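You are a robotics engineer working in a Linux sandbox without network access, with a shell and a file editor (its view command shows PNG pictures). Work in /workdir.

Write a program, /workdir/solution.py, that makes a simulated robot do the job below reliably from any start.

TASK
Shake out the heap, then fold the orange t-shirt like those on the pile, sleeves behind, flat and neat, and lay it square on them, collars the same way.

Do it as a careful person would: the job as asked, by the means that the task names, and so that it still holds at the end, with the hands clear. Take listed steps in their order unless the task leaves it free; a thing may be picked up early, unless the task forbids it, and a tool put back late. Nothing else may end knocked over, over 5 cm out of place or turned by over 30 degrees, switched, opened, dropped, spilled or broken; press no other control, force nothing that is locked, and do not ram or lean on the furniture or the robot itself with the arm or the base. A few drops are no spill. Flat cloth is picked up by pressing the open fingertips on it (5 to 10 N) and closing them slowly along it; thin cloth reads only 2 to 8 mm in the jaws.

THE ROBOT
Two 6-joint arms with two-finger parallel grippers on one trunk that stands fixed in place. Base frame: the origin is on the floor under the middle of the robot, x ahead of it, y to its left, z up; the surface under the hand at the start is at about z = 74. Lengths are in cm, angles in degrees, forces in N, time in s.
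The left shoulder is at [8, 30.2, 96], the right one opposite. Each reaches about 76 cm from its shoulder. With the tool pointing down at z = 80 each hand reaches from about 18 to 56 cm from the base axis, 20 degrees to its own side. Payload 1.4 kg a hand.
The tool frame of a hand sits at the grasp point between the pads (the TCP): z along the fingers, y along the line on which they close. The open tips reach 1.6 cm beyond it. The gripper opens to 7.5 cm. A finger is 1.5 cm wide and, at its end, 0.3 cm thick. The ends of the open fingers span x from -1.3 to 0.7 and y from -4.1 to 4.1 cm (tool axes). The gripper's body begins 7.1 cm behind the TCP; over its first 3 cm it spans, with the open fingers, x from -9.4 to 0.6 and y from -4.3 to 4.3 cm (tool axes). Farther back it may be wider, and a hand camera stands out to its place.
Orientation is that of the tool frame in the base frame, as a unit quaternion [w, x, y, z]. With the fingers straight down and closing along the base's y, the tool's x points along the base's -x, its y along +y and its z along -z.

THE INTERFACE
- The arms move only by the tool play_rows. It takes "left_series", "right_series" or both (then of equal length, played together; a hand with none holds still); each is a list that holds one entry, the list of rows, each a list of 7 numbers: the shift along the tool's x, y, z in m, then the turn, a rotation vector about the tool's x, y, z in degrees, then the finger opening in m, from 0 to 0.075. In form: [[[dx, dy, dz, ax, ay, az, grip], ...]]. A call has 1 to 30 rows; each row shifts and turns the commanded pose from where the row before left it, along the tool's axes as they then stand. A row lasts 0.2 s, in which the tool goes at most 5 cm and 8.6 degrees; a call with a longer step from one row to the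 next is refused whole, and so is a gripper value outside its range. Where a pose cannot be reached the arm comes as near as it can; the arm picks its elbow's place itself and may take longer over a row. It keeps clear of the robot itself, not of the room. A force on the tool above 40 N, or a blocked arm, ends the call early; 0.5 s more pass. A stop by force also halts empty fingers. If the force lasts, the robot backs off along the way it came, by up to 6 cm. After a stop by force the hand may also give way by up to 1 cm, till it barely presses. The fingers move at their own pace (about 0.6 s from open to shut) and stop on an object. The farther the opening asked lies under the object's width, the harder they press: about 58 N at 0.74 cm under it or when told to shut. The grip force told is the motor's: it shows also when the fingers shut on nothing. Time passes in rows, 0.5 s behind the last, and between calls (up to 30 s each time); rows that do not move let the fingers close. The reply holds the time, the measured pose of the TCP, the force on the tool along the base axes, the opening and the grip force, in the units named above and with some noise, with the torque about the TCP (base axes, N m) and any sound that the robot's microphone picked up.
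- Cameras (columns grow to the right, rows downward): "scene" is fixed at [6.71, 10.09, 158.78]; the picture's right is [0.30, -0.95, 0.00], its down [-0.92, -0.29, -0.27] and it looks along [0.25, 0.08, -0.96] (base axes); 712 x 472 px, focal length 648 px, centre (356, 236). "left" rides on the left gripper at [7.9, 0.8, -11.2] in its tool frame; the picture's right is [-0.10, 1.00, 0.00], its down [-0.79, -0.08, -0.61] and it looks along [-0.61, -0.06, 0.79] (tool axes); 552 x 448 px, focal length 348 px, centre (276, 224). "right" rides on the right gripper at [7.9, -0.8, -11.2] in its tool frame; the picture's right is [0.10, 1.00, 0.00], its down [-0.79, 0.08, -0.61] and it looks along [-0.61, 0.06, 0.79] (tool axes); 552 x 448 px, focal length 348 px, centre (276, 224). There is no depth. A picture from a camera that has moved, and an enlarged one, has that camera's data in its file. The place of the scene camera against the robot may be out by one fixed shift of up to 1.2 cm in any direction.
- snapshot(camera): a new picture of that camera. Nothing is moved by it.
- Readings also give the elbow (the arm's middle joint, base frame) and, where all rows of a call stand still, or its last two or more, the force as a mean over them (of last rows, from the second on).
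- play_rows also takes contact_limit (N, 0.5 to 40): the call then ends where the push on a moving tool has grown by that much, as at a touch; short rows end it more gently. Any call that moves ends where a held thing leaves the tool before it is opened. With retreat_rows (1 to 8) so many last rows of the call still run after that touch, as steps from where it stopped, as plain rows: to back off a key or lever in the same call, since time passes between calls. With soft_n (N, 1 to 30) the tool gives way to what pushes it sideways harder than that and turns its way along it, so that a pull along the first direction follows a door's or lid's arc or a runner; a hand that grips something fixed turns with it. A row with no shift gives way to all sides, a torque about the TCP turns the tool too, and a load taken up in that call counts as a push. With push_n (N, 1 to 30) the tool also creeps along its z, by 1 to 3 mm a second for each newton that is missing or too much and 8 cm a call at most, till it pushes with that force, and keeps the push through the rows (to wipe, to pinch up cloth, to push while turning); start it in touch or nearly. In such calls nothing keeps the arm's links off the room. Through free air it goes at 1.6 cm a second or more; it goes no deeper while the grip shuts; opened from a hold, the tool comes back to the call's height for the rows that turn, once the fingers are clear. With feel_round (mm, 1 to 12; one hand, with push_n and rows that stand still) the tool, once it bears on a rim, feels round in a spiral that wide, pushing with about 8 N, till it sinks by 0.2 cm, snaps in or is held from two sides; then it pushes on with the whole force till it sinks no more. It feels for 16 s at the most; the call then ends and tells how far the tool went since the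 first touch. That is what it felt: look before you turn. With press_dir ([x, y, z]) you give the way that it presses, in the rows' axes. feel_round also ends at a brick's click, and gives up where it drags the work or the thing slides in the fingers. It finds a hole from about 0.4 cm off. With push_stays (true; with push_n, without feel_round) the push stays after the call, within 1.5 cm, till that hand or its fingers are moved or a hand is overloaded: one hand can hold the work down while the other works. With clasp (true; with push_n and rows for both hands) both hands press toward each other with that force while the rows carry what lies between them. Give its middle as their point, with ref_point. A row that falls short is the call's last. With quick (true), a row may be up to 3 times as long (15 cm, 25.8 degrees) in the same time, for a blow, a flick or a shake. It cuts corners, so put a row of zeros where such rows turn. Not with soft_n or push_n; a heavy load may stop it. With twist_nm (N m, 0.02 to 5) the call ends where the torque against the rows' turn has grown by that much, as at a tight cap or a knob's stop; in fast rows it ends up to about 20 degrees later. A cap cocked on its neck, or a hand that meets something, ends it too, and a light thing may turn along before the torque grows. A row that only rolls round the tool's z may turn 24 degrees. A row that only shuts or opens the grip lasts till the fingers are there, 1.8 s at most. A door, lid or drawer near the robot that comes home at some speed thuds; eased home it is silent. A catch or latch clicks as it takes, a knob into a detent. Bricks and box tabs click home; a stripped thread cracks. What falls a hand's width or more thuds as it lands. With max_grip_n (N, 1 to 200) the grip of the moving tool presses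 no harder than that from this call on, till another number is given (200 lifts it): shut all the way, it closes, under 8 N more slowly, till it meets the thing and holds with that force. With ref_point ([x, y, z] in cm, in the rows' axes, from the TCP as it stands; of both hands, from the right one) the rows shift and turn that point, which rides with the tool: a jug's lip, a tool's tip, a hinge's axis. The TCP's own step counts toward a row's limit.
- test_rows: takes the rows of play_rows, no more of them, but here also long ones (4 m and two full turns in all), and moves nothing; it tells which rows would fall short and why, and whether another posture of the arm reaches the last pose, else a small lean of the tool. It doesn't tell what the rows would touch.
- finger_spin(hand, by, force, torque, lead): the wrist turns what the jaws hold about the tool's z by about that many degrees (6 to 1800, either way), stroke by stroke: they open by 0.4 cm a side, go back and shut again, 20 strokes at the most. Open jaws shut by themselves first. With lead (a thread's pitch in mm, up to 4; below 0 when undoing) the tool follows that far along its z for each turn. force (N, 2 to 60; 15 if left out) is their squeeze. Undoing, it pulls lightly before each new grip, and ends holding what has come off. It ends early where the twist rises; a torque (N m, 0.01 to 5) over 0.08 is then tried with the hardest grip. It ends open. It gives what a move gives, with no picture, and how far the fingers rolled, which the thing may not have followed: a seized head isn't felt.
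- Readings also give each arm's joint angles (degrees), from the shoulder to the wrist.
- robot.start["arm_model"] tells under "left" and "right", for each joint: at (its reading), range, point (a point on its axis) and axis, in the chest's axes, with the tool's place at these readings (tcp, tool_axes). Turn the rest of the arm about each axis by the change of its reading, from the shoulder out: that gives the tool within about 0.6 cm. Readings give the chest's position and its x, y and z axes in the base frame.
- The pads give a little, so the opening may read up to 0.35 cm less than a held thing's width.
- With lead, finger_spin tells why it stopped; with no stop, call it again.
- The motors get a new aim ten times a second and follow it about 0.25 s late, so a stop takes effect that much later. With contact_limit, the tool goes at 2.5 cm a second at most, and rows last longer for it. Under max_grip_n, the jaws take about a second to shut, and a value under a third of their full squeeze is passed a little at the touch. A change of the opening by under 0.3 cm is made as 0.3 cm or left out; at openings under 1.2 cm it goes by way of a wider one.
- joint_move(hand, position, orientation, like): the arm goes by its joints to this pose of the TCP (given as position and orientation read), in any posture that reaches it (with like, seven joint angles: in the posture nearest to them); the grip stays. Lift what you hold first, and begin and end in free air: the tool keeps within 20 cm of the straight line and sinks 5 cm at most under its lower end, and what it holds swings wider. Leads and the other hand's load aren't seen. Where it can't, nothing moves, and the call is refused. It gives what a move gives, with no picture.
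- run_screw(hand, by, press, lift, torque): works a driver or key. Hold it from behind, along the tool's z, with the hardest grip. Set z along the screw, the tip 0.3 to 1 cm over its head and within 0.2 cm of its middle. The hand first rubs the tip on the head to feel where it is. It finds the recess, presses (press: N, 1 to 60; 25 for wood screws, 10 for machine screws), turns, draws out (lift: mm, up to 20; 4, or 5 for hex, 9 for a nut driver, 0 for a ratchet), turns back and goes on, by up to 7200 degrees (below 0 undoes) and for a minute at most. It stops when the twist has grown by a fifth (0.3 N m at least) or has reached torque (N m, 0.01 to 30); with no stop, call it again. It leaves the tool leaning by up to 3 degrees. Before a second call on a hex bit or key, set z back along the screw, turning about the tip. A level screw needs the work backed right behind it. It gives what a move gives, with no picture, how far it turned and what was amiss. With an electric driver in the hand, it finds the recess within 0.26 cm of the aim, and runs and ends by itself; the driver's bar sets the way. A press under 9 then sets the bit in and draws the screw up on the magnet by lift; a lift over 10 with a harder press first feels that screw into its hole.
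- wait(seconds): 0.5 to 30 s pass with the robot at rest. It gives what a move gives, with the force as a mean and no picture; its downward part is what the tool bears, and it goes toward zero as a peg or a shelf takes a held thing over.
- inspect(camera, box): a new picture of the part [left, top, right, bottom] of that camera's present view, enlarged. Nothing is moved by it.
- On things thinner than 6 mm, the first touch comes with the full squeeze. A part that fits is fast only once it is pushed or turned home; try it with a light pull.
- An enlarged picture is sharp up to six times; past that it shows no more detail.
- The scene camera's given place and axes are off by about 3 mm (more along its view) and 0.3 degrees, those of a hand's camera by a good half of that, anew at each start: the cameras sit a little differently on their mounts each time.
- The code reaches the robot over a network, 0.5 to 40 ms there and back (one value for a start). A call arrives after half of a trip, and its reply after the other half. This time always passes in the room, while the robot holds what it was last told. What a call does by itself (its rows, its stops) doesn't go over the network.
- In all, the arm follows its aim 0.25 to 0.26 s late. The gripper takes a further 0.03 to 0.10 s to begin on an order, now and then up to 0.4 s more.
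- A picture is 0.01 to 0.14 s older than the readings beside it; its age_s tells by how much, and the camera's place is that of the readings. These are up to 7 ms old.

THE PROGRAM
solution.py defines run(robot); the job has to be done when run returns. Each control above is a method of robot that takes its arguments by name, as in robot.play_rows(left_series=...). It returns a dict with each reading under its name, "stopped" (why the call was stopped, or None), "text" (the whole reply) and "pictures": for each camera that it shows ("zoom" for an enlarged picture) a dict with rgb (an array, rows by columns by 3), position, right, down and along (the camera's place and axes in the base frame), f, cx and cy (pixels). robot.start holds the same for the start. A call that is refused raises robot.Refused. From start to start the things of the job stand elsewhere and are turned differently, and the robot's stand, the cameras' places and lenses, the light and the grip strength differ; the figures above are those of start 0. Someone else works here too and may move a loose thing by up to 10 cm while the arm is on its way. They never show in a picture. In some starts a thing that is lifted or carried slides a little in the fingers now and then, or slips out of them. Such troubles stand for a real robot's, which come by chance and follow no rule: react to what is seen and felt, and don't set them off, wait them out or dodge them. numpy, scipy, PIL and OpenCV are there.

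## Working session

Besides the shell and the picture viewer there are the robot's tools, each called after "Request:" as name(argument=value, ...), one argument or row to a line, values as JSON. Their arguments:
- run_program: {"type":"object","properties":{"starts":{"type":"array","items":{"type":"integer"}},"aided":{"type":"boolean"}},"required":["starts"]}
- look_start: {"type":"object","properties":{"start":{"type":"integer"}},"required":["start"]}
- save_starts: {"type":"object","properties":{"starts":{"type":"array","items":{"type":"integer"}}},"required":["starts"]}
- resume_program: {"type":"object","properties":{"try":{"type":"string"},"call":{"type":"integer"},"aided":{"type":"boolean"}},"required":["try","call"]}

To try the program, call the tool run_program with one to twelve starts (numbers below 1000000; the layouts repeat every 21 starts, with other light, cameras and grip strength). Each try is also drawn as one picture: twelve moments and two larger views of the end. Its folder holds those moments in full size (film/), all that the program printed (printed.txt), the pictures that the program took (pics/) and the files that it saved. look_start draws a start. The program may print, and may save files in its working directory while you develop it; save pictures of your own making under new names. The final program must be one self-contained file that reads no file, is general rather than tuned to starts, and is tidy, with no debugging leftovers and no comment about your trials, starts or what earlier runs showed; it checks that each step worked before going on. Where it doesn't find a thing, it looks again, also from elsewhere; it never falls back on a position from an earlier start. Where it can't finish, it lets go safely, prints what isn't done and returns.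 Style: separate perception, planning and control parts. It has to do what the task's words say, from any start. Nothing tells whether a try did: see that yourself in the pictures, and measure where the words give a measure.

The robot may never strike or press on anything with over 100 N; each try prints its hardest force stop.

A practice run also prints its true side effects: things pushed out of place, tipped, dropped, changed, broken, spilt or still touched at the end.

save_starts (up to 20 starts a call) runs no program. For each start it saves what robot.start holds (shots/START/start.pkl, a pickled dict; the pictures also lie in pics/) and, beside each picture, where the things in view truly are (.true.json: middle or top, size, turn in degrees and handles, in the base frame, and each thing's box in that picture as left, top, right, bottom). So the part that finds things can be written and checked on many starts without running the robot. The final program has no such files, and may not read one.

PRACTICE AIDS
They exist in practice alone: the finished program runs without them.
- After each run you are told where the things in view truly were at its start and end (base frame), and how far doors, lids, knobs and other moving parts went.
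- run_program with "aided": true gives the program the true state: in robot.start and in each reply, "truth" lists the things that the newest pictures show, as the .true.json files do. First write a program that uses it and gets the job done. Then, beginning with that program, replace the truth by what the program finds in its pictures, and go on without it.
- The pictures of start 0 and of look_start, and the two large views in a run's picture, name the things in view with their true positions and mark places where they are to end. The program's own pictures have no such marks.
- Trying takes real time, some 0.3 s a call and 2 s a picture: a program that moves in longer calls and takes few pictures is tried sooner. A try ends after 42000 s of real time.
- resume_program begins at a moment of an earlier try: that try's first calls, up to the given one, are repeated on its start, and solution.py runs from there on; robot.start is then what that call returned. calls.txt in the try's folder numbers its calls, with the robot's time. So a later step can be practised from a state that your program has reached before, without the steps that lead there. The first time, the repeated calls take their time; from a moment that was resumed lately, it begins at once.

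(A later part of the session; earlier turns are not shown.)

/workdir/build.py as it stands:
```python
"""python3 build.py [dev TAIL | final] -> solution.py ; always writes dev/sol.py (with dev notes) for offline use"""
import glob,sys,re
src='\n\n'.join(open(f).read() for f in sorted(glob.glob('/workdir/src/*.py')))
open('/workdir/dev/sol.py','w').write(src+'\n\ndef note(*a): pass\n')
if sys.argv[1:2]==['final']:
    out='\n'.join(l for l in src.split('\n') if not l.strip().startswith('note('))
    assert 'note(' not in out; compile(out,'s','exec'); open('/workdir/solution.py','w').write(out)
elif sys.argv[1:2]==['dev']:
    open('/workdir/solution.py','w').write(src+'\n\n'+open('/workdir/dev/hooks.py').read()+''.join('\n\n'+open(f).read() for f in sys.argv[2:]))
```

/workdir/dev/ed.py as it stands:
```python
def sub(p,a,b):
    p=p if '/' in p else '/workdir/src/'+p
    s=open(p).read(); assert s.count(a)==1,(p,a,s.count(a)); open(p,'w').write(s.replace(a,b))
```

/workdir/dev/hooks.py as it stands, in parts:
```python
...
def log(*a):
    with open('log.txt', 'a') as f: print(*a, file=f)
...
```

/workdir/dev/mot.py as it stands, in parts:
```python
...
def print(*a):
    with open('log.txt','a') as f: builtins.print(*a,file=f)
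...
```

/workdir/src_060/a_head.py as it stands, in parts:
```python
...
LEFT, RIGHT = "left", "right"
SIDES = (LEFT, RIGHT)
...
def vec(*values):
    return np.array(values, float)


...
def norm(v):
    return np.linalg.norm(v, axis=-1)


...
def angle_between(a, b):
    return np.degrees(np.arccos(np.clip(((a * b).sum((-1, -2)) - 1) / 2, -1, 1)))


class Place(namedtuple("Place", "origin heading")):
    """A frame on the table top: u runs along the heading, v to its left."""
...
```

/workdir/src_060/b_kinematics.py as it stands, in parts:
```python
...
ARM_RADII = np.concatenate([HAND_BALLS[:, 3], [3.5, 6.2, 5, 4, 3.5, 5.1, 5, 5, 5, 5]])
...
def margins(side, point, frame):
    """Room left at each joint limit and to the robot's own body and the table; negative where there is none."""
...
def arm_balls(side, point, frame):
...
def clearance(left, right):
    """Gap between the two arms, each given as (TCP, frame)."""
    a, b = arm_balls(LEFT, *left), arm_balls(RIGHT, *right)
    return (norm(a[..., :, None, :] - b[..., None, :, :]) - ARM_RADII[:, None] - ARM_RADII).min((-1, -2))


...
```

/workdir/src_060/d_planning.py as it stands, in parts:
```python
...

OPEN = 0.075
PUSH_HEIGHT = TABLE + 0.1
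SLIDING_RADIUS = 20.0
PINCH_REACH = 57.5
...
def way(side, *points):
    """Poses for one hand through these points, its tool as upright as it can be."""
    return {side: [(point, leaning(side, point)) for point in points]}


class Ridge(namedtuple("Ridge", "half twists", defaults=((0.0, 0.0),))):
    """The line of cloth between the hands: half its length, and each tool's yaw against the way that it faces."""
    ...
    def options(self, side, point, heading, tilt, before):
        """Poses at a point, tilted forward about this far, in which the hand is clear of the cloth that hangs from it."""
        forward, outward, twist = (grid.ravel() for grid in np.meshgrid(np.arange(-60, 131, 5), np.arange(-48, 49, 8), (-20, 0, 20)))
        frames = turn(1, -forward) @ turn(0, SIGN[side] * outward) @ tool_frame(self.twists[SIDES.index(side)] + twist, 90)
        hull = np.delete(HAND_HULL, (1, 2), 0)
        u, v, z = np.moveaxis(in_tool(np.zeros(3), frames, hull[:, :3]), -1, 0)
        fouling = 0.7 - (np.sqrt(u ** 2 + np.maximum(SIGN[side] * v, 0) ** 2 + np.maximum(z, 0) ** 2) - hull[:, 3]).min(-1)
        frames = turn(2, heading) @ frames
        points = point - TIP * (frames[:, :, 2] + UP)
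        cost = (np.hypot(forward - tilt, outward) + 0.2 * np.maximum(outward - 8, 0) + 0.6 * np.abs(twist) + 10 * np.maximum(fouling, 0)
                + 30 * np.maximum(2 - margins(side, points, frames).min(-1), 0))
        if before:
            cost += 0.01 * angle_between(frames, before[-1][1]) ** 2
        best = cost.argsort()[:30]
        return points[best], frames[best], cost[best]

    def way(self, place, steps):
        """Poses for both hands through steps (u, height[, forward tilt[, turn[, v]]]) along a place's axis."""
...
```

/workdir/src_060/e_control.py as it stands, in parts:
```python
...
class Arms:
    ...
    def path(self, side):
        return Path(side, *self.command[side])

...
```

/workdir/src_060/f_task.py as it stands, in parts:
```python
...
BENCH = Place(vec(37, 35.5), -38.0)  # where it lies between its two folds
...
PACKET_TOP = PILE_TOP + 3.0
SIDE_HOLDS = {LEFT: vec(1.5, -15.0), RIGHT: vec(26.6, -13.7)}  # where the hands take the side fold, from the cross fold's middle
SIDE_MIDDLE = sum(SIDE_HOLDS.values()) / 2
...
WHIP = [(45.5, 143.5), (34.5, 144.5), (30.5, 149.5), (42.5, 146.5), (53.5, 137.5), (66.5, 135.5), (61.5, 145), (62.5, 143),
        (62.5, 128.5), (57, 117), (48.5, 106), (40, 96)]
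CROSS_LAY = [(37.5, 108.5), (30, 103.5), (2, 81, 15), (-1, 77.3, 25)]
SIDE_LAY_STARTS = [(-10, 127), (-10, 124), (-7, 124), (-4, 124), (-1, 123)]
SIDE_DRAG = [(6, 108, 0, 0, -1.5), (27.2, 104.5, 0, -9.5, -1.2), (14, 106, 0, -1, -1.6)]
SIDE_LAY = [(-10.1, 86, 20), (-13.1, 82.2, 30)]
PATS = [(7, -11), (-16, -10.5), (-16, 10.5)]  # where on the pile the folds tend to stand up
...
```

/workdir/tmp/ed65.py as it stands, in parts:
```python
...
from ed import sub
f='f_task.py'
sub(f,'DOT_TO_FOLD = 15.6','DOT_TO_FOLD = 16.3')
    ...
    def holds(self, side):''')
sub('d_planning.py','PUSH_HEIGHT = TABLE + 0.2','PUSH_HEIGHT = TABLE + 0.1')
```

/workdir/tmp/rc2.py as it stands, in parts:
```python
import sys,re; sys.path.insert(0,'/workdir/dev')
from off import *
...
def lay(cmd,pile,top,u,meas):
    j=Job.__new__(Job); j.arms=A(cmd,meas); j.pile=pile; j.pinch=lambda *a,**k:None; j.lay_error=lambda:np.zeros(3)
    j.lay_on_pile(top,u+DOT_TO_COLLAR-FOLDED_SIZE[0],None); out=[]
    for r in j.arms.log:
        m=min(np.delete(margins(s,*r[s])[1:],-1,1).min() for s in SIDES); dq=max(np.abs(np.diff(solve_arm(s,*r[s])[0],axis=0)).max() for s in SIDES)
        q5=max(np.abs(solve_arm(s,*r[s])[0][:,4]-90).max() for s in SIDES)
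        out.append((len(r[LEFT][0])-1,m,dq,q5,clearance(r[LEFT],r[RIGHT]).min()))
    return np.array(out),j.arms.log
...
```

```bash
cd /workdir && cat > tmp/ed66.py <<'EOF'
import sys; sys.path.insert(0,'/workdir/dev')
from ed import sub
f='f_task.py'
sub(f,'LEFT: vec(1.5, -15.0), RIGHT: vec(26.6, -13.7)','LEFT: vec(1.5, -14.1), RIGHT: vec(26.6, -13.0)')
sub(f,'SIDE_LAY_STARTS = [(-10, 127), (-10, 124), (-7, 124), (-4, 124), (-1, 123)]','SIDE_LAY_STARTS = [(-10, 126), (-10, 123), (-7, 123), (-4, 123), (-1, 122)]')
sub(f,'SIDE_DRAG = [(6, 108, 0, 0, -1.5), (27.2, 104.5, 0, -9.5, -1.2), (14, 106, 0, -1, -1.6)]','SIDE_DRAG = [(5, 107.2, 0, 0, -1.5), (26, 103.7, 0, -9.5, -1.2), (13, 105.2, 0, -1, -1.6)]')
sub(f,'SIDE_LAY = [(-10.1, 86, 20), (-13.1, 82.2, 30)]','SIDE_LAY = [(-9.3, 86, 20), (-12.3, 82.2, 30)]')
d='d_planning.py'
sub(d,'''        cost = (np.hypot(forward - tilt, outward) + 0.2 * np.maximum(outward - 8, 0) + 0.6 * np.abs(twist) + 10 * np.maximum(fouling, 0)
                + 30 * np.maximum(2 - margins(side, points, frames).min(-1), 0))
''','''        room = margins(side, points, frames)
        cost = (np.hypot(forward - tilt, outward) + 0.2 * np.maximum(outward - 8, 0) + 0.6 * np.abs(twist) + 10 * np.maximum(fouling, 0)
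                + 30 * np.maximum(2 - room.min(-1), 0) + KK * np.maximum(24 - room[:, 4], 0))
''')
sub(d,'OPEN = 0.075\n','OPEN = 0.075\nimport os; KK = float(os.environ.get("KK", 0))\n')
EOF
python3 tmp/ed66.py; python3 build.py; KK=0 N=3 python3 tmp/rc2.py q > tmp/o1.txt & cd /workdir; KK=4 N=3 python3 tmp/rc2.py > tmp/o2.txt; wait; cat tmp/o1.txt; grep -E "\] -(3|4)[0-9] |^[^0]" tmp/o2.txt
```

```text
058_start125 [ 50.4 -23.6] -35 4.0 18 1.1 8 35 2.8 | 12 2.4 14 76 7.1 | 49 -3.4 15 82 3.7 | 40 -0.0 8 29 4.4 | 4 -0.0 10 29 4.9
059_start130 [ 49.8 -25.8] -33 0.4 17 1.6 9 30 3.0 | 12 0.1 22 79 4.7 | 40 -2.0 14 79 2.0 | 38 0.2 7 29 3.7 | 4 -0.0 9 29 2.4
060_start141 [ 53.7 -24.8] -30 3.8 18 1.8 8 30 3.7 | 12 0.5 22 79 5.6 | 42 -1.7 16 79 3.1 | 38 -0.0 8 29 4.1 | 4 0.5 9 29 3.8
060_start149 [ 50.7 -22.7] -36 4.8 18 1.3 8 30 2.6 | 11 4.3 14 74 6.4 | 49 -3.8 17 80 4.4 | 39 -0.0 8 36 4.7 | 4 -0.0 10 29 4.9
060_start149 [ 51.6 -21.6] -34 6.2 18 1.3 8 30 2.6 | 11 2.4 15 74 6.4 | 50 -3.3 17 81 4.1 | 39 -0.0 9 29 3.6 | 4 0.9 11 29 1.8
060_start149 [ 51.6 -23.4] -31 0.7 18 0.9 8 30 3.5 | 12 2.4 22 79 5.2 | 45 -1.7 17 79 3.5 | 38 -0.0 8 29 4.9 | 4 -0.0 12 29 2.8
rows [17.8 13.5 14.2 39.1  4. ]
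bad margin [0 0 6 0 0] of 90
dq>25 [0 0 0 3 0]
clear<1.5 [ 3  0  0  0 13] [1.3 4.1 2.  2.9 0.4]
058_start123 [ 43.8 -22. ] -32 1.5 18 1.5 8 33 2.7 | 12 -0.1 10 31 12.3 | 10 3.4 4 31 7.0 | 39 2.4 9 29 3.8 | 4 -0.0 8 29 2.9
058_start125 [ 50.4 -23.6] -35 4.0 18 1.1 8 35 2.8 | 12 2.4 14 76 7.1 | 49 -3.4 15 82 3.7 | 40 -0.0 8 29 4.4 | 4 -0.0 10 29 4.9
059_start126 [ 52.6 -30.7] -41 4.0 18 1.7 8 30 4.5 | 14 -0.0 17 67 7.1 | 25 -0.2 13 66 7.1 | 37 -0.0 9 44 4.4 | 4 2.2 9 29 4.4
059_start128 [ 51.9 -24.2] -32 0.9 18 1.5 8 33 1.8 | 12 2.9 19 77 5.4 | 27 -0.6 19 77 5.1 | 38 -0.0 7 29 5.0 | 4 -0.0 10 29 3.3
059_start130 [ 52.  -26.2] -37 0.2 17 1.6 9 30 3.0 | 12 3.5 14 72 6.4 | 24 -0.2 20 72 6.4 | 37 0.0 10 29 3.9 | 4 -0.0 11 29 4.4
059_start135 [ 54.1 -29. ] -39 3.3 18 1.6 8 30 4.6 | 13 0.2 15 67 7.0 | 25 -0.2 14 67 7.0 | 38 -0.0 9 33 3.6 | 4 0.2 11 29 3.4
060_start141 [ 53.7 -24.8] -30 3.8 18 1.8 8 30 3.7 | 12 0.5 22 79 5.6 | 42 -1.7 16 79 3.1 | 38 -0.0 8 29 4.1 | 4 0.5 9 29 3.8
060_start143 [ 47.7 -24.3] -32 0.0 18 2.0 8 30 3.7 | 14 -0.1 12 29 12.1 | 10 2.2 5 29 7.4 | 39 -0.0 7 30 3.9 | 4 1.2 10 30 3.5
060_start146 [ 49.7 -24.6] -32 0.9 18 0.3 8 33 3.4 | 17 -0.3 11 32 12.2 | 10 2.5 5 32 7.0 | 38 0.2 7 29 3.6 | 4 -0.0 11 29 4.0
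060_start147 [ 51.6 -28.5] -41 0.3 18 1.4 8 30 4.6 | 13 2.3 14 68 8.9 | 26 -0.3 16 68 8.9 | 39 -0.0 9 41 4.0 | 4 -0.0 10 29 4.5
060_start147 [ 51.5 -29.4] -42 0.7 18 1.6 8 30 4.2 | 14 1.9 13 66 7.5 | 25 -0.1 20 66 7.5 | 39 -0.0 9 36 4.2 | 4 3.7 8 29 3.5
060_start149 [ 50.7 -22.7] -36 4.8 18 1.3 8 30 2.6 | 11 4.3 14 74 6.4 | 49 -3.8 17 80 4.4 | 39 -0.0 8 36 4.7 | 4 -0.0 10 29 4.9
060_start149 [ 51.6 -23.4] -31 0.7 18 0.9 8 30 3.5 | 12 2.4 22 79 5.2 | 45 -1.7 17 79 3.5 | 38 -0.0 8 29 4.9 | 4 -0.0 12 29 2.8
rows [17.8 13.7 14.2 38.8  4. ]
bad margin [0 0 4 0 0] of 90
dq>25 [0 0 0 1 0]
clear<1.5 [ 3  0  0  0 13] [1.3 5.2 2.7 2.5 0.4]
```

```bash
cd /workdir && sed -i 's/np.arange(-60, 131, 5), np.arange(-48, 49, 8), (-20, 0, 20)/np.arange(-60, 131, 5), np.arange(-80, 49, 8), (-20, 0, 20)/' src/d_planning.py && python3 build.py; KK=0 N=3 python3 tmp/rc2.py > tmp/o1.txt & cd /workdir; KK=4 N=3 python3 tmp/rc2.py > tmp/o2.txt; wait; for o in 1 2; do grep -E "\] -(3|4)[0-9] |^[^0]" tmp/o$o.txt; done
```

```text
058_start123 [ 43.8 -22. ] -32 1.5 18 1.5 8 33 2.7 | 11 3.1 10 31 11.2 | 10 2.4 5 31 7.0 | 39 2.4 9 29 3.8 | 4 -0.0 8 29 2.9
058_start125 [ 50.4 -23.6] -35 4.0 18 1.1 8 35 2.8 | 11 2.3 9 24 10.3 | 10 1.5 6 28 7.7 | 39 2.4 8 29 4.4 | 4 -0.0 10 29 4.9
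059_start126 [ 52.6 -30.7] -41 4.0 18 1.7 8 30 4.5 | 14 2.2 9 39 11.8 | 12 -0.0 8 39 6.7 | 39 2.3 5 29 4.4 | 4 2.2 9 29 4.4
059_start128 [ 51.9 -24.2] -32 0.9 18 1.5 8 33 1.8 | 12 3.3 9 28 9.4 | 10 2.8 4 33 6.8 | 39 2.4 5 33 5.0 | 4 -0.0 10 29 3.3
059_start130 [ 52.  -26.2] -37 0.2 17 1.6 9 30 3.0 | 12 5.6 7 25 9.6 | 10 2.1 5 42 7.9 | 39 2.0 10 42 3.9 | 4 -0.0 11 29 4.4
059_start135 [ 54.1 -29. ] -39 3.3 18 1.6 8 30 4.6 | 13 2.1 8 28 11.2 | 10 1.0 8 28 7.2 | 39 3.2 8 29 3.6 | 4 0.2 11 29 3.4
060_start141 [ 53.7 -24.8] -30 3.8 18 1.8 8 30 3.7 | 12 3.0 9 32 11.8 | 10 2.0 5 37 8.6 | 39 2.1 8 37 4.1 | 4 0.5 9 29 3.8
060_start143 [ 47.7 -24.3] -32 0.0 18 2.0 8 30 3.7 | 12 2.8 8 29 12.1 | 10 -0.0 8 29 5.0 | 39 2.3 5 30 3.9 | 4 1.2 10 30 3.5
060_start146 [ 49.7 -24.6] -32 0.9 18 0.3 8 33 3.4 | 12 2.2 10 26 10.5 | 11 -0.0 7 30 7.7 | 39 0.4 7 30 3.6 | 4 -0.0 11 29 4.0
060_start147 [ 51.6 -28.5] -41 0.3 18 1.4 8 30 4.6 | 13 2.3 9 46 12.9 | 10 2.1 3 46 8.5 | 39 2.2 9 41 4.0 | 4 -0.0 10 29 4.5
060_start147 [ 51.5 -29.4] -42 0.7 18 1.6 8 30 4.2 | 14 2.4 8 34 11.9 | 10 2.1 5 34 7.1 | 39 2.8 9 29 4.2 | 4 3.7 8 29 3.5
060_start149 [ 50.7 -22.7] -36 4.8 18 1.3 8 30 2.6 | 11 3.3 8 20 9.2 | 10 2.5 5 36 8.9 | 39 2.0 8 36 4.7 | 4 -0.0 10 29 4.9
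060_start149 [ 51.6 -23.4] -31 0.7 18 0.9 8 30 3.5 | 12 3.0 9 27 9.2 | 10 3.0 5 35 5.7 | 39 3.3 5 35 4.9 | 4 -0.0 12 29 2.8
rows [17.8 12.7 10.2 39.2  4. ]
bad margin [0 0 0 0 0] of 90
dq>25 [0 0 0 0 0]
clear<1.5 [ 3  0  0  0 13] [1.3 8.  3.4 2.9 0.4]
058_start123 [ 43.8 -22. ] -32 1.5 18 1.5 8 33 2.7 | 11 3.1 10 31 11.2 | 10 2.4 5 31 7.0 | 39 2.4 9 29 3.8 | 4 -0.0 8 29 2.9
058_start125 [ 50.4 -23.6] -35 4.0 18 1.1 8 35 2.8 | 11 2.3 9 24 10.3 | 10 1.5 6 28 7.7 | 39 2.4 8 29 4.4 | 4 -0.0 10 29 4.9
059_start126 [ 52.6 -30.7] -41 4.0 18 1.7 8 30 4.5 | 14 2.2 9 39 11.8 | 12 -0.0 8 39 6.7 | 39 2.3 5 29 4.4 | 4 2.2 9 29 4.4
059_start128 [ 51.9 -24.2] -32 0.9 18 1.5 8 33 1.8 | 12 3.3 9 28 9.4 | 10 2.8 4 33 6.8 | 39 2.4 5 33 5.0 | 4 -0.0 10 29 3.3
059_start130 [ 52.  -26.2] -37 0.2 17 1.6 9 30 3.0 | 12 5.6 7 25 9.6 | 10 2.1 5 42 7.9 | 39 2.0 10 42 3.9 | 4 -0.0 11 29 4.4
059_start135 [ 54.1 -29. ] -39 3.3 18 1.6 8 30 4.6 | 13 2.1 8 28 11.2 | 10 1.0 8 28 7.2 | 39 3.2 8 29 3.6 | 4 0.2 11 29 3.4
060_start141 [ 53.7 -24.8] -30 3.8 18 1.8 8 30 3.7 | 12 3.0 9 32 11.8 | 10 2.0 5 37 8.6 | 39 2.1 8 37 4.1 | 4 0.5 9 29 3.8
060_start143 [ 47.7 -24.3] -32 0.0 18 2.0 8 30 3.7 | 12 2.8 8 29 12.1 | 10 -0.0 8 29 5.0 | 39 2.3 5 30 3.9 | 4 1.2 10 30 3.5
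060_start146 [ 49.7 -24.6] -32 0.9 18 0.3 8 33 3.4 | 12 2.2 10 26 10.5 | 11 -0.0 7 30 7.7 | 39 0.4 7 30 3.6 | 4 -0.0 11 29 4.0
060_start147 [ 51.6 -28.5] -41 0.3 18 1.4 8 30 4.6 | 13 2.3 9 46 12.9 | 10 2.1 3 46 8.5 | 39 2.2 9 41 4.0 | 4 -0.0 10 29 4.5
060_start147 [ 51.5 -29.4] -42 0.7 18 1.6 8 30 4.2 | 14 2.4 8 34 11.9 | 10 2.1 5 34 7.1 | 39 2.8 9 29 4.2 | 4 3.7 8 29 3.5
060_start149 [ 50.7 -22.7] -36 4.8 18 1.3 8 30 2.6 | 11 3.3 8 20 9.2 | 10 2.5 5 36 8.9 | 39 2.0 8 36 4.7 | 4 -0.0 10 29 4.9
060_start149 [ 51.6 -23.4] -31 0.7 18 0.9 8 30 3.5 | 12 3.0 9 27 9.2 | 10 3.0 5 35 5.7 | 39 3.3 5 35 4.9 | 4 -0.0 12 29 2.8
rows [17.8 12.7 10.2 39.2  4. ]
bad margin [0 0 0 0 0] of 90
dq>25 [0 0 0 0 0]
clear<1.5 [ 3  0  0  0 13] [1.3 8.  2.7 2.5 0.4]
```

```bash
cd /workdir && cat > tmp/ed67.py <<'EOF'
import sys; sys.path.insert(0,'/workdir/dev')
from ed import sub
d='d_planning.py'
sub(d,'''        room = margins(side, points, frames)
        cost = (np.hypot(forward - tilt, outward) + 0.2 * np.maximum(outward - 8, 0) + 0.6 * np.abs(twist) + 10 * np.maximum(fouling, 0)
                + 30 * np.maximum(2 - room.min(-1), 0) + KK * np.maximum(24 - room[:, 4], 0))
''','''        cost = (np.hypot(forward - tilt, outward) + 0.2 * np.maximum(outward - 8, 0) + 0.6 * np.abs(twist) + 10 * np.maximum(fouling, 0)
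                + 30 * np.maximum(2 - margins(side, points, frames).min(-1), 0))
''')
sub(d,'import os; KK = float(os.environ.get("KK", 0))\n','')
EOF
python3 tmp/ed67.py; python3 build.py; (cat src_060/*.py; echo; echo "def note(*a): pass") > tmp/sol060.py; cat > tmp/rc3.py <<'EOF'
import sys; sys.path[:0]=['/workdir/dev','/workdir/tmp']
from rc2 import *
import sol060 as O
def cmp(name,half,tw,place,steps):
    a=Ridge(half,tw).way(place,steps); b=O.Ridge(half,tw).way(O.Place(*place),steps)
    d=[[round(float(angle_between(x[1],y[1]))) for x,y in zip(a[s],b[s])] for s in SIDES]
    if np.max(d): print(name,half,d)
for h in (18,20,22,24): cmp('whip',h,(0,0),Place(vec(0,16),0),WHIP); cmp('w0',h,(0,0),Place(vec(0,16),0),[(57.5,147)]); cmp('w1',h,(0,0),Place(vec(0,16),0),[(27,80),(24,77.3)])
for h in (16,22,28,34,40):
    cmp('hang',h,(0,0),Place(vec(32,16),0),[(3,112),(0,138)])
    for m in (10,19,24,30): cmp('away%d'%m,h,(0,0),Place(vec(31,m),0),[(-1,140),(1,130),(35,100),(38,84)])
cmp('x',21,(80,80),BENCH,[(26,116),(39,112)]+CROSS_LAY); cmp('pd',13,(0,0),Place(vec(44,26),0),[(0,132),(0,86)])
for name,cmd,pile,top,u,meas in C:
    o,L=lay(cmd,Place(vec(*pile[0]),pile[1]),Place(vec(*top[0]),top[1]),u,meas); r=L[-1]
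    if o[-1,-1]<2:
        a,b=arm_balls(LEFT,r[LEFT][0][-1],r[LEFT][1][-1]),arm_balls(RIGHT,r[RIGHT][0][-1],r[RIGHT][1][-1]); g=norm(a[:,None]-b)-ARM_RADII[:,None]-ARM_RADII; i,j=np.unravel_index(g.argmin(),g.shape)
        print(name,clearance(r[LEFT],r[RIGHT]),i,j,a[i],b[j])
EOF
python3 tmp/rc3.py; grep -n -B22 "TROUBLE job the fingers" runs/060_start14[12]/log.txt | cut -c14-250 | grep -v "knit\|dot " | cut -c9-
```

```text
058_start121 [4.1 4.  4.  2.6 1.1] 10 11 [ 32.  -24.3 108.4] [ 28.9 -34.2 111.6]
058_start124 [3.7 3.7 3.6 2.5 0.6] 10 11 [ 28.9 -24.1 107.9] [ 27.9 -32.9 113.2]
059_start129 [4.  3.9 3.9 2.5 1. ] 10 11 [ 30.9 -24.3 107.7] [ 29.2 -34.3 111.2]
059_start133 [4.  4.  4.  2.7 1.5] 10 19 [ 27.1 -25.5 108. ] [ 21.4 -33.3 110.2]
060_start142 [3.4 3.4 3.3 1.9 0.4] 10 11 [ 33.9 -23.5 107.2] [ 30.5 -32.8 109.5]
060_start145 [4.5 4.4 4.4 3.3 1.5] 10 11 [ 28.9 -23.  108. ] [ 27.6 -32.7 113.5]
.txt-189-   aligned left [-1.5 -0.1 -0.5] [ 0.1 -0.4]
.txt-190-#140 [travel<look_at<survey] 4s t=232.8 | r [ 50.4 -17.3 109. ] e[-0.9 -0.  -0. ] 2d F[-7 -2 -3] g0.0
.txt-191-#141 see right
.txt-192-   aligned right [-2.4 -0.5  1.2] [-0.9  1.1]
.txt-193-   body (22.5,14.8,2.9) 46.72 45.99 [-1.4 -1.  -0.6 -0.7 -0.8 -0.9 -0.7 -0.8 -0.9 -1.2 -1.3 -1.2 -1.3] [-22.5 -22.9 -23.1 -23.  -23.1 -23.  -23.4 -23.4 -23.3 -23.4] [22.7 23.  23.2 23.  23.1 23.2 23.  23.4 23.2 23.6]
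.txt-198-   spread (21.6,14.7,2.9) 46.72 [48.2 -0. ]
.txt-199-#142 [travel<hover<pinch] 5s t=237.0 | l [51.4 37.5 78.3] e[-0.1  0.   0.7] 1d F[0 0 2] g4.53 | r [53.5 -5.8 78.8] e[-0.1 -0.4  1.4] 1d F[ 0 -1  2] g4.47
.txt-200-#143 see left T [[19.9, 37.8, 74.6], [23.7, -6.9, 74.2], [78.9, -10.2, 74.3], [72.1, 40.7, 74.1]] neck [87.7, 18.7, 74.2] open 0.92 top 78.6 P76 [48.6, -32.6] -11.0 P74 [49.0, -33.0] -10.0 P78 [49.1, -33.3] -9.0
.txt-201-   hover l [51.5 37.5] c3 yaw -266 lean 0 shift [ 0.1 -0. ]
.txt-202-#144 see right
.txt-203-   hover r [53.6 -4.8] c3 yaw -267 lean 23 shift [-0.6 -0.6]
.txt-204-#145 [press_and_close<pinch<fold_across] 45s t=240.9 | l [50.1 37.2 75.6] e[ 1.6 -0.2  2.9] 3d F[0 1 9] g0.0 | r [53.7 -5.  75.8] e[2.5 1.9 4.5] 8d F[ 2  0 11] g0.53
.txt-205-#146 [let_go<pinch<fold_across] 18s t=242.2 | l [48.6 37.  78.7] e[ 0.  -0.4 -1.2] 1d F[-1  1 -1] g2.99
.txt-206-#147 [travel<hover<pinch] 13s t=243.6 | l [51.6 36.5 78.4] e[0.1 0.3 1.1] 1d F[0 0 1] g4.51
.txt-207-#148 see left T [[20.4, 37.7, 74.6], [26.1, -8.1, 74.4], [76.5, -11.1, 74.3], [72.0, 40.7, 74.1]] neck [87.0, 17.9, 74.2] open 0.91 top 77.7 P76 [48.6, -32.6] -11.0 P74 [49.0, -33.0] -10.0 P78 [49.1, -33.3] -9.0
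.txt-208-   hover l [51.5 36.2] c3 yaw -267 lean 0 shift [-0.   0.2]
.txt-209-#149 [press_and_close<pinch<fold_across] 51s t=247.4 | l [50.5 36.2 75.6] e[1.7 0.3 3.2] 4d F[-4  1 10] g0.0
.txt-210-#150 [let_go<pinch<fold_across] 21s t=248.9 | l [48.7 35.8 78.5] e[-0.1 -0.1 -1.1] 1d F[ 0  0 -2] g2.99
.txt:211:   TROUBLE job the fingers caught no cloth

.txt-286-   top (34.9,37.2,-38.4) 0.11 -24.54 22.57 [33.6 34.2 34.6 35.  35.5 35.8 34.9 34.9 35.1 35.3 35.6 36.  35.7 35.5 35.4 35.1 34.6 33.9 32.2]
.txt-289-   half (34.9,37.2,-38.4) 35.99 -22.62 24.49 -41.37 18.14 -1.92
.txt-290-#200 [travel<hover<pinch] 7s t=338.2 | l [25.  24.8 77.5] e[-0.4  0.5 -0.1] 2d F[1 0 2] g6.97 | r [43.3  9.2 78.6] e[-1.2  0.4  1.2] 2d F[0 1 1] g7.04
.txt-291-#201 see left T [[69.4, 40.6, 74.1], [42.6, 13.5, 74.1], [44.4, 3.8, 76.4], [72.7, 39.9, 74.1]] neck [61.8, 12.7, 74.6] open 0.52 top 77.5 P76 [46.9, -15.1] -10.0 P74 [47.4, -15.4] -8.0 P78 [47.5, -15.7] -7.0
.txt-292-   hover l [25.5 24.1] c49 yaw -62 lean 8 shift [0.1 1. ]
.txt-293-#202 see right
.txt-294-   hover r [45.2  8.5] c59 yaw -21 lean 30 shift [ 0.3 -0.6]
.txt-295-#203 [press_and_close<pinch<take_side_line] 99s t=343.2 | l [27.7 24.4 76.2] e[4.7 0.  1. ] 9d F[2 1 9] g0.19 | r [43.5  8.8 76.2] e[2.2 1.8 5. ] 8d F[ 0 -1 11] g0.92
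.txt-296-#204 [let_go<pinch<take_side_line] 27s t=344.6 | l [24.4 24.4 82.1] e[ 1.4 -0.  -0.3] 3d F[ 0  0 -1] g2.98
.txt-297-#205 [travel<hover<pinch] 24s t=345.9 | l [25.3 24.4 77.2] e[-0.3  0.1 -0. ] 1d F[0 0 1] g6.99
.txt-298-#206 see left T [[69.4, 38.6, 74.2], [41.9, 11.4, 74.1], [45.3, 6.7, 75.6], [72.4, 39.5, 74.1]] neck [60.9, 11.0, 74.4] open 0.49 top 77.5 P76 [46.9, -15.1] -10.0 P74 [47.4, -15.4] -8.0 P78 [47.5, -15.7] -7.0
.txt-299-   hover l [25.7 23.9] c49 yaw -72 lean 15 shift [-0.5  1.3]
.txt-300-#207 [press_and_close<pinch<take_side_line] 57s t=348.4 | l [26.9 23.8 76.2] e[ 3.1 -0.2  1.4] 6d F[-3  0 10] g6.22
.txt-301-    ! stops so far: 1, the hardest at 49 N
.txt-302-    ! stopped in row 10 (left hand): the force on the tool passed its limit at 49 N (the readings are from after the stop); the commanded pose is now the measured one
.txt-303-#208 [let_go<pinch<take_side_line] 28s t=349.8 | l [27.9 23.6 83.2] e[ 0.9 -0.2 -0.3] 2d F[ 0  0 -1] g6.26
.txt-304-    ! stops so far: 1, the hardest at 49 N
.txt-305-#209 [travel<park<pinch] 53s t=352.4 | l [18.1 53.3 99.7] e[-0.1  0.3 -0.3] 2d F[-2 -3 -2] g4.56
.txt-306-    ! stops so far: 1, the hardest at 49 N
.txt-307-   anchored left [-0.2 -0.1 -0.2] 0.51
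.txt:308:   TROUBLE job the fingers caught no cloth
```

```bash
cd /workdir && python3 - <<'EOF'
import glob,re
for kind in ('fold_across','take_side_line'):
  rows=[]
  for f in sorted(glob.glob('runs/05[2-9]_start*/log.txt')+glob.glob('runs/06*_start*/log.txt')):
    L=open(f).read().split('\n'); hv={}
    for i,l in enumerate(L):
        m=re.match(r'   hover (\w) (.*)',l)
        if m: hv[m[1]]=m[2]
        if '[press_and_close<pinch<'+kind in l:
            for s,x,g in re.findall(r'\| (\w) (.*?) g([\d.]+)',l):
                if s=='l': rows.append((s,float(g),f[5:17],x,hv[s]))
  for r in sorted(rows): print(*r)
  print()
EOF
```

```text
l 0.0 060_start141 [50.1 37.2 75.6] e[ 1.6 -0.2  2.9] 3d F[0 1 9] [51.5 37.5] c3 yaw -266 lean 0 shift [ 0.1 -0. ]
l 0.0 060_start141 [50.5 36.2 75.6] e[1.7 0.3 3.2] 4d F[-4  1 10] [51.5 36.2] c3 yaw -267 lean 0 shift [-0.   0.2]
l 0.0 060_start141 [51.2 36.8 75.6] e[1.4 0.  3.1] 3d F[-1  0 11] [52.5 37. ] c1 yaw -266 lean 0 shift [-0.1  0.1]
l 0.13 060_start141 [51.5 35.6 75.6] e[1.6 0.2 3.4] 4d F[-4  1 11] [52.5 35.7] c1 yaw -268 lean 0 shift [-0.2  0.2]
l 0.17 059_start137 [50.8 37.7 75.6] e[ 1.5 -0.5  3. ] 3d F[-1  1 11] [52.4 38. ] c4 yaw -265 lean 0 shift [ 0.4 -0.3]
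l 0.17 060_start139 [50.3 38.  75.6] e[ 1.6 -0.3  3. ] 3d F[ 2  1 10] [52.  37.9] c3 yaw -265 lean 0 shift [ 0.6 -0.5]
l 0.18 059_start129 [52.1 37.2 75.8] e[ 2.6 -0.1  3.2] 6d F[-1  0  9] [52.4 36.9] c1 yaw -267 lean 0 shift [ 0.2 -0.6]
l 0.19 059_start126 [53.  38.  75.7] e[ 2.8 -0.1  3.3] 7d F[ 7  2 10] [52.9 38.1] c1 yaw -265 lean 0 shift [-0.1 -0.2]
l 0.2 052_start90/ [52.  35.5 75.6] e[2.5 0.2 3.1] 6d F[ 2  1 10] [52.7 35.2] c2 yaw -269 lean 0 shift [ 0.5 -0.1]
l 0.2 058_start120 [56.3 33.7 75.9] e[1.6 0.1 3.9] 4d F[-3  0 10] [57.  34.4] c-11 yaw 80 lean 8 shift [-0.5  0.5]
l 0.2 058_start125 [51.1 40.1 75.6] e[2.2 0.1 3. ] 5d F[ 1  1 10] [51.4 38.5] c3 yaw -264 lean 0 shift [-0.1 -1.7]
l 0.21 052_start94/ [55.9 37.5 75.7] e[ 2.4 -0.   3.6] 6d F[ 3  1 10] [56.6 36.5] c0 yaw -268 lean 0 shift [ 0.4 -1.1]
l 0.21 058_start115 [51.4 36.4 75.7] e[ 2.6 -0.1  3. ] 5d F[3 0 8] [52.5 36.3] c1 yaw -267 lean 0 shift [ 0.9 -0.3]
l 0.21 060_start147 [50.2 36.3 75.7] e[ 2.2 -0.3  2.9] 5d F[-5 -2  9] [50.7 36.8] c-2 yaw 84 lean 0 shift [0.2 0.1]
l 0.21 060_start149 [46.4 39.5 75.6] e[ 2.8 -0.   2.4] 6d F[2 2 9] [46.3 40.5] c9 yaw -260 lean 0 shift [0.2 0.6]
l 0.21 060_start150 [54.  38.5 75.7] e[ 2.7 -0.4  3.4] 6d F[ 2 -1  9] [53.9 38. ] c-0 yaw 84 lean 0 shift [-0.1 -1.1]
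l 0.22 052_start89/ [53.9 38.8 75.6] e[ 2.4 -0.2  3.3] 5d F[ 6  0 11] [54.2 39. ] c2 yaw -264 lean 0 shift [-0.  -0.2]
l 0.22 054_start103 [51.7 37.4 75.5] e[ 2.4 -0.3  3. ] 6d F[ 2  1 10] [53.1 37.5] c1 yaw -266 lean 0 shift [ 1.1 -0.3]
l 0.23 054_start109 [53.2 37.4 75.6] e[ 2.4 -0.3  3.2] 5d F[0 0 9] [53.3 37.3] c2 yaw -266 lean 0 shift [-0.3 -0.5]
l 0.26 059_start136 [54.5 36.8 75.7] e[ 2.7 -0.3  3.4] 6d F[5 1 9] [54.6 37.2] c0 yaw -267 lean 0 shift [0.  0.1]
l 0.27 054_start102 [54.9 36.7 75.6] e[ 2.2 -0.4  3.5] 5d F[-1 -1  9] [55.3 35.8] c-0 yaw -268 lean 0 shift [-0.1 -1.3]
l 0.27 054_start111 [56.6 33.2 75.9] e[ 3.1 -0.4  3.7] 7d F[5 1 9] [56.1 32.9] c-8 yaw 78 lean 0 shift [-0.1 -0.5]
l 0.28 059_start127 [52.7 37.4 75.7] e[2.7 0.1 3.2] 6d F[2 1 9] [52.8 37.5] c1 yaw -266 lean 0 shift [-0.   0.2]
l 0.3 054_start107 [52.3 37.3 75.6] e[ 3.  -0.4  3.1] 6d F[-1 -2  7] [52.2 37.5] c4 yaw -266 lean 0 shift [ 0.1 -0.4]
l 0.3 058_start118 [50.1 38.9 75.6] e[ 1.7 -0.   3. ] 4d F[-1 -1  9] [51.2 39.3] c5 yaw -263 lean 0 shift [-0.   0.1]
l 0.3 058_start124 [53.  37.8 75.5] e[ 2.4 -0.1  3.1] 5d F[-2  0  8] [53.5 38.1] c1 yaw -265 lean 0 shift [0.1 0.1]
l 0.3 060_start144 [51.8 37.4 75.6] e[ 2.  -0.   3.1] 5d F[2 0 9] [52.9 36.7] c-0 yaw -267 lean 0 shift [ 0.3 -0.8]
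l 0.3 060_start147 [53.1 36.3 75.7] e[ 2.4 -0.3  3.2] 6d F[ 3  0 10] [53.3 36.7] c-2 yaw 83 lean 0 shift [0. 0.]
l 0.31 052_start100 [51.5 37.8 75.7] e[ 2.3 -0.3  3.1] 5d F[-2 -2  9] [51.7 37.7] c-0 yaw 85 lean 0 shift [-0.  -0.4]
l 0.31 059_start134 [51.8 37.7 75.7] e[2.6 0.2 3.1] 6d F[ 1  1 10] [51.4 37.8] c1 yaw -265 lean 0 shift [-0.5  0.2]
l 0.31 060_start142 [47.8 38.2 75.7] e[2.7 0.1 2.6] 5d F[1 0 8] [48.  37.4] c5 yaw -265 lean 0 shift [ 0.2 -1. ]
l 0.32 059_start130 [52.4 36.5 75.6] e[ 2.4 -0.3  3.1] 5d F[0 1 9] [52.7 37. ] c1 yaw -266 lean 0 shift [-0.1  0.1]
l 0.34 060_start146 [47.8 37.4 75.6] e[2.2 0.1 2.6] 5d F[0 0 9] [49. 37.] c3 yaw -266 lean 0 shift [ 0.6 -0.5]
l 0.36 060_start149 [52.8 36.5 75.6] e[2.1 0.1 3.2] 5d F[-4  0  8] [53.3 37. ] c-0 yaw -267 lean 0 shift [-0.2  0.6]
l 0.37 058_start116 [50.7 37.7 75.6] e[ 1.7 -0.1  3. ] 4d F[ 2  0 10] [51.5 38. ] c3 yaw -265 lean 0 shift [-0.3  0. ]
l 0.4 052_start95/ [51.7 35.4 75.6] e[ 1.3 -0.2  3.1] 3d F[ 4  2 10] [53.8 36.3] c-2 yaw 82 lean 0 shift [0.7 0.6]
l 0.4 054_start110 [52.9 35.7 75.6] e[2.3 0.2 3.1] 5d F[ 0  1 10] [52.5 36.8] c-0 yaw -267 lean 0 shift [-0.8  1.2]
l 0.4 060_start145 [52.9 38.3 75.5] e[ 2.2 -0.   3.1] 5d F[ 0  0 10] [53.2 38.3] c1 yaw -265 lean 0 shift [-0.1 -0.1]
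l 0.42 052_start88/ [52.6 38.  75.6] e[ 2.4 -0.3  3.1] 5d F[-3 -1  9] [53.  38.1] c2 yaw -265 lean 0 shift [ 0.  -0.3]
l 0.42 054_start101 [54.5 37.7 75.6] e[ 2.4 -0.4  3.4] 4d F[2 1 9] [54.9 38.5] c0 yaw -265 lean 0 shift [-0.   0.3]
l 0.42 058_start113 [52.  38.9 75.7] e[ 2.6 -0.3  3.2] 5d F[-1 -1  9] [52.1 39.1] c2 yaw -264 lean 0 shift [ 0.1 -0.3]
l 0.42 058_start121 [55.5 35.7 75.7] e[ 2.5 -0.2  3.5] 6d F[2 0 9] [55.6 35.2] c-3 yaw -269 lean 0 shift [-0.1 -0.6]
l 0.42 059_start128 [52.4 37.  75.6] e[ 2.6 -0.2  3.1] 6d F[ 4  0 10] [52.9 37.4] c2 yaw -266 lean 0 shift [0.3 0.1]
l 0.44 059_start135 [53.  37.1 75.6] e[ 2.4 -0.2  3.2] 5d F[-2 -1  8] [53.2 36.7] c2 yaw -267 lean 0 shift [-0.2 -0.6]
l 0.45 052_start97/ [49.6 39.1 75.6] e[ 1.5 -0.1  2.9] 3d F[-3 -1 10] [50.9 39.1] c6 yaw -263 lean 0 shift [ 0.  -0.3]
l 0.46 058_start123 [50.5 37.8 75.6] e[ 1.8 -0.1  3. ] 4d F[-2  0  9] [51.2 38. ] c-0 yaw 85 lean 0 shift [-0.1 -0.1]
l 0.46 060_start140 [49.9 38.9 75.7] e[2.2 0.1 3. ] 5d F[-2  0  9] [50.1 39.9] c3 yaw 88 lean 0 shift [-0.4  0.9]
l 0.48 059_start133 [53.1 37.5 75.6] e[2.1 0.1 3.2] 5d F[ 3  2 10] [53.5 37.4] c1 yaw -266 lean 0 shift [-0.2 -0.1]
l 0.49 058_start122 [51.9 36.4 75.6] e[ 1.7 -0.4  3.1] 4d F[ 1  0 10] [53.2 37.1] c1 yaw -266 lean 0 shift [0.3 0.2]
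l 0.49 060_start142 [51.4 36.8 75.6] e[2.6 0.1 3. ] 6d F[-2 -1 10] [51.8 36.3] c1 yaw -267 lean 0 shift [ 0.3 -0.6]
l 0.5 059_start131 [53.1 35.4 75.6] e[ 2.5 -0.1  3.1] 5d F[-4 -1  9] [53.8 35.5] c-0 yaw -268 lean 0 shift [ 0.5 -0. ]
l 0.51 054_start102 [52.2 37.3 75.6] e[ 2.1 -0.4  3.2] 5d F[1 0 9] [52.7 36.9] c2 yaw -267 lean 0 shift [-0.1 -0.9]
l 0.53 052_start93/ [51.2 38.  75.6] e[ 2.3 -0.1  3. ] 5d F[ 1  1 10] [51.8 37.7] c4 yaw -265 lean 0 shift [ 0.1 -0.5]
l 0.54 060_start148 [51.4 38.7 75.7] e[2.2 0.  3.1] 5d F[ 0 -1  9] [51.8 38.7] c1 yaw 86 lean 0 shift [ 0.1 -0.1]
l 0.56 060_start143 [46.9 36.5 75.6] e[ 1.7 -0.4  2.6] 4d F[0 1 9] [48. 37.] c2 yaw -266 lean 0 shift [ 0.2 -0.1]
l 4.49 059_start128 [51.  36.9 77.3] e[ 2.4 -0.2  4.6] 5d F[-4 -1  0] [51.6 37.1] c3 yaw -266 lean 0 shift [ 0.3 -0. ]

l 0.0 052_start90/ [28.6 24.9 76.1] e[2.8 0.1 1. ] 6d F[ 2 -1  4] [27.  24.7] c49 yaw -19 lean 0 shift [-1.2  0.8]
l 0.19 060_start142 [27.7 24.4 76.2] e[4.7 0.  1. ] 9d F[2 1 9] [25.5 24.1] c49 yaw -62 lean 8 shift [0.1 1. ]
l 0.27 054_start111 [28.9 25.1 76.1] e[ 3.3 -0.1  1. ] 7d F[ 1  1 11] [28.7 24.3] c52 yaw -19 lean 0 shift [ 0.7 -0.1]
l 0.31 054_start103 [28.8 25.7 76.1] e[ 3.3 -0.   1. ] 7d F[2 1 8] [27.5 25.1] c50 yaw -68 lean 15 shift [-0.3  0.2]
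l 0.35 059_start127 [28.  24.1 75.9] e[ 3.1 -0.1  0.7] 7d F[ 2 -1  7] [26.4 24.4] c51 yaw -60 lean 7 shift [-0.7  1.3]
l 0.35 059_start127 [29.7 24.3 76. ] e[ 4.  -0.   1.3] 8d F[ 0  1 11] [26.6 24.2] c51 yaw -71 lean 23 shift [-1.7  1.1]
l 0.36 060_start149 [28.4 24.  76.2] e[ 3.1 -0.3  1.1] 7d F[2 0 7] [27.4 24.2] c53 yaw -60 lean 7 shift [-0.2  0.9]
l 0.37 060_start140 [28.3 23.9 76. ] e[ 3.3 -0.2  0.8] 7d F[1 1 7] [27.4 25. ] c53 yaw -58 lean 8 shift [0.2 1.9]
l 0.39 059_start128 [28.5 25.3 76.2] e[3.7 0.  1. ] 8d F[ 1  2 11] [27.1 25.3] c49 yaw -68 lean 15 shift [0.1 0.9]
l 0.39 060_start140 [29.6 23.4 76. ] e[ 4.1 -0.2  1.3] 9d F[1 1 8] [27.7 24.8] c53 yaw -48 lean 8 shift [-0.4  2.6]
l 0.4 060_start139 [27.8 24.1 75.7] e[ 2.4 -0.   0.4] 5d F[3 1 3] [28.6 22.5] c53 yaw -53 lean 15 shift [ 1.3 -1. ]
l 0.4 060_start146 [25.5 25.1 76. ] e[2.1 0.2 0.6] 6d F[ 2 -1  9] [25.3 24.9] c48 yaw -70 lean 8 shift [0.5 0.4]
l 0.41 054_start107 [29.7 24.4 76.3] e[ 4.2 -0.5  1.3] 8d F[1 1 8] [27.4 24.6] c51 yaw -59 lean 15 shift [-0.7  0.8]
l 0.42 052_start97/ [27.  22.3 75.6] e[1.3 0.1 0.3] 3d F[2 1 2] [27.8 21.4] c59 yaw -56 lean 15 shift [ 0.4 -0.1]
l 0.42 058_start116 [27.5 25.5 75.6] e[ 2.5 -0.3  0.6] 5d F[ 3  0 -1] [27.1 24.6] c50 yaw -69 lean 15 shift [-0.4 -0.2]
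l 0.43 054_start109 [28.3 24.3 76. ] e[ 3.4 -0.2  0.9] 7d F[ 1 -1  9] [26.9 23.9] c51 yaw -61 lean 8 shift [-0.3  0.4]
l 0.45 060_start143 [28.9 24.  75.8] e[ 2.3 -0.3  0.6] 5d F[1 1 6] [29.2 23.5] c52 yaw -51 lean 15 shift [ 0.7 -0.2]
l 0.46 058_start121 [30.3 25.5 76.2] e[ 3.7 -0.2  1.3] 7d F[ 0  2 11] [28.8 24.8] c49 yaw -58 lean 23 shift [-0.5  0.1]
l 0.46 060_start149 [29.3 24.  76.2] e[3.1 0.2 1.4] 7d F[ 2  0 12] [27.6 24. ] c53 yaw -50 lean 8 shift [-1.   1.2]
l 0.48 060_start146 [26.2 25.6 76. ] e[ 3.3 -0.1  1. ] 7d F[ 1  0 11] [25.6 24.7] c48 yaw -70 lean 15 shift [ 0.8 -0.3]
l 0.49 058_start116 [28.3 24.6 75.5] e[ 2.7 -0.4  0.7] 6d F[3 0 3] [27.9 23.9] c50 yaw -61 lean 15 shift [-0.1 -0.2]
l 0.49 060_start139 [28.1 23.7 75.6] e[ 2.7 -0.3  0.7] 6d F[4 0 4] [28.9 22.3] c53 yaw -54 lean 15 shift [ 1.6 -0.9]
l 0.49 060_start149 [29.6 24.5 76.3] e[ 3.7 -0.8  1.3] 7d F[1 0 7] [28.  25.3] c52 yaw -57 lean 15 shift [-0.6  1. ]
l 0.51 059_start135 [28.9 25.3 75.9] e[ 3.3 -0.2  0.8] 7d F[0 1 8] [28.2 24.3] c52 yaw -59 lean 15 shift [ 0.2 -0.3]
l 0.51 060_start141 [28.9 24.1 75.5] e[ 2.5 -0.6  0.4] 5d F[ 4 -2  3] [28.7 23.6] c53 yaw -61 lean 8 shift [ 0.3 -0.5]
l 0.54 052_start93/ [28.2 24.5 76. ] e[ 3.  -0.1  0.7] 6d F[3 2 6] [27.  24.2] c52 yaw -60 lean 15 shift [-0.1  0.5]
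l 0.54 060_start148 [28.2 24.  76. ] e[ 3.1 -0.3  0.9] 7d F[1 0 6] [26.4 24.4] c53 yaw -60 lean 8 shift [-1.1  1.1]
l 0.55 052_start90/ [30.8 23.3 76.4] e[ 3.9 -0.6  1.6] 9d F[1 0 6] [27.8 24. ] c49 yaw -70 lean 30 shift [-1.8  1.4]
l 0.57 058_start118 [29.1 24.3 75.7] e[ 2.6 -0.   0.6] 6d F[2 1 4] [29.1 23.5] c53 yaw -51 lean 15 shift [0.2 0.1]
l 0.57 058_start122 [28.7 24.8 75.8] e[ 2.6 -0.6  0.6] 6d F[3 0 3] [28.2 24.4] c51 yaw -59 lean 15 shift [-0.3 -0.2]
l 0.59 060_start145 [29.3 24.4 76.2] e[3.6 0.1 1. ] 8d F[ 0  0 11] [27.8 24. ] c54 yaw -60 lean 8 shift [-0.2  0.8]
l 0.62 058_start123 [29.7 26.1 75.9] e[ 3.1 -0.2  0.8] 6d F[1 1 6] [27.8 25.3] c51 yaw -57 lean 15 shift [-1.1 -0.4]
l 0.62 060_start147 [28.6 25.  76. ] e[ 3.2 -0.3  0.9] 7d F[ 0 -1 10] [27.6 25.2] c51 yaw -58 lean 8 shift [-0.1  0.7]
l 0.63 054_start102 [28.4 26.7 75.9] e[ 2.7 -0.2  0.7] 5d F[0 0 5] [28.2 25.6] c54 yaw -56 lean 15 shift [ 0.6 -0.8]
l 0.63 058_start125 [28.6 24.6 76.1] e[ 3.4 -0.2  1. ] 7d F[ 0  1 10] [28.  23.5] c48 yaw -61 lean 15 shift [ 0.5 -0.2]
l 0.63 059_start136 [28.7 25.8 76.1] e[3.1 0.  0.9] 6d F[ 1  1 10] [27.6 25.3] c50 yaw -57 lean 8 shift [-0.3  0.3]
l 0.64 052_start100 [27.8 24.2 75.8] e[ 0.6 -0.9  0.5] 2d F[ 1 -1  6] [27.3 24.7] c53 yaw -19 lean 0 shift [-1.3 -0.1]
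l 0.64 052_start88/ [27.4 24.1 76. ] e[ 1.1 -0.   0.6] 2d F[ 2 -1  8] [27.  24.4] c54 yaw -20 lean 0 shift [-0.6  0.7]
l 0.64 059_start128 [29.4 25.3 76.1] e[3.7 0.3 1.3] 8d F[ 0  0 15] [27.3 25.1] c49 yaw -68 lean 15 shift [-0.7  1. ]
l 0.64 059_start130 [28.9 24.1 76.1] e[ 3.2 -0.2  1. ] 7d F[2 0 8] [27.4 23.9] c52 yaw -61 lean 15 shift [-0.5  0.6]
l 0.64 059_start133 [28.2 26.3 75.8] e[ 2.7 -0.1  0.6] 5d F[ 1 -2  7] [27.8 25.7] c51 yaw -56 lean 8 shift [ 0.3 -0.2]
l 0.64 060_start147 [28.7 25.8 76. ] e[3.5 0.3 0.9] 8d F[2 1 9] [27.7 25.2] c51 yaw -57 lean 15 shift [0.1 0.6]
l 0.65 059_start126 [28.7 25.  76.1] e[2.7 0.1 1. ] 6d F[1 0 7] [28.5 24.3] c52 yaw -59 lean 15 shift [0.1 0.3]
l 0.65 060_start144 [26.7 25.8 75.9] e[ 2.4 -0.   0.6] 6d F[ 2 -1  6] [27.  24.6] c50 yaw -59 lean 8 shift [ 0.8 -0.7]
l 0.66 052_start89/ [27.3 26.1 75.9] e[ 1.4 -0.4  0.6] 2d F[1 1 7] [27.6 26.3] c50 yaw -25 lean 0 shift [0.4 0. ]
l 0.66 059_start129 [26.8 24.6 76. ] e[ 0.8 -0.2  0.7] 2d F[ 3 -1  8] [27.3 24.9] c49 yaw -18 lean 0 shift [-0.   0.4]
l 0.66 060_start142 [28.4 24.1 76.2] e[ 3.4 -0.3  1. ] 7d F[1 1 8] [26.6 24.2] c53 yaw -61 lean 8 shift [-0.8  0.8]
l 0.68 052_start94/ [28.4 23.9 76.2] e[ 2.7 -0.4  0.9] 6d F[ 1 -1  7] [27.1 22.8] c53 yaw -64 lean 15 shift [-0.6 -0.6]
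l 0.73 058_start124 [29.6 24.6 76.2] e[ 3.2 -0.1  1.1] 7d F[2 1 7] [29.2 24.2] c52 yaw -49 lean 15 shift [0.5 0.5]
l 0.74 058_start113 [28.3 24.6 76.2] e[ 2.4 -0.5  1. ] 5d F[ 1  0 13] [28.8 24.8] c50 yaw -58 lean 15 shift [0.5 0.6]
l 0.78 058_start121 [30.9 23.8 76.3] e[ 3.4 -0.8  1.7] 7d F[ 0  1 16] [29.6 24.2] c49 yaw -59 lean 23 shift [-0.8  0.6]
l 0.78 059_start134 [25.9 24.1 76. ] e[ 1.9 -0.1  0.7] 4d F[2 0 9] [26.  24.7] c52 yaw -60 lean 8 shift [0.2 1.2]
l 0.82 054_start101 [29.6 23.9 75.9] e[ 2.6 -0.9  0.8] 4d F[ 2 -1  5] [29.5 24.4] c54 yaw -38 lean 8 shift [0.1 0.5]
l 6.22 060_start142 [26.9 23.8 76.2] e[ 3.1 -0.2  1.4] 6d F[-3  0 10] [25.7 23.9] c49 yaw -72 lean 15 shift [-0.5  1.3]
```

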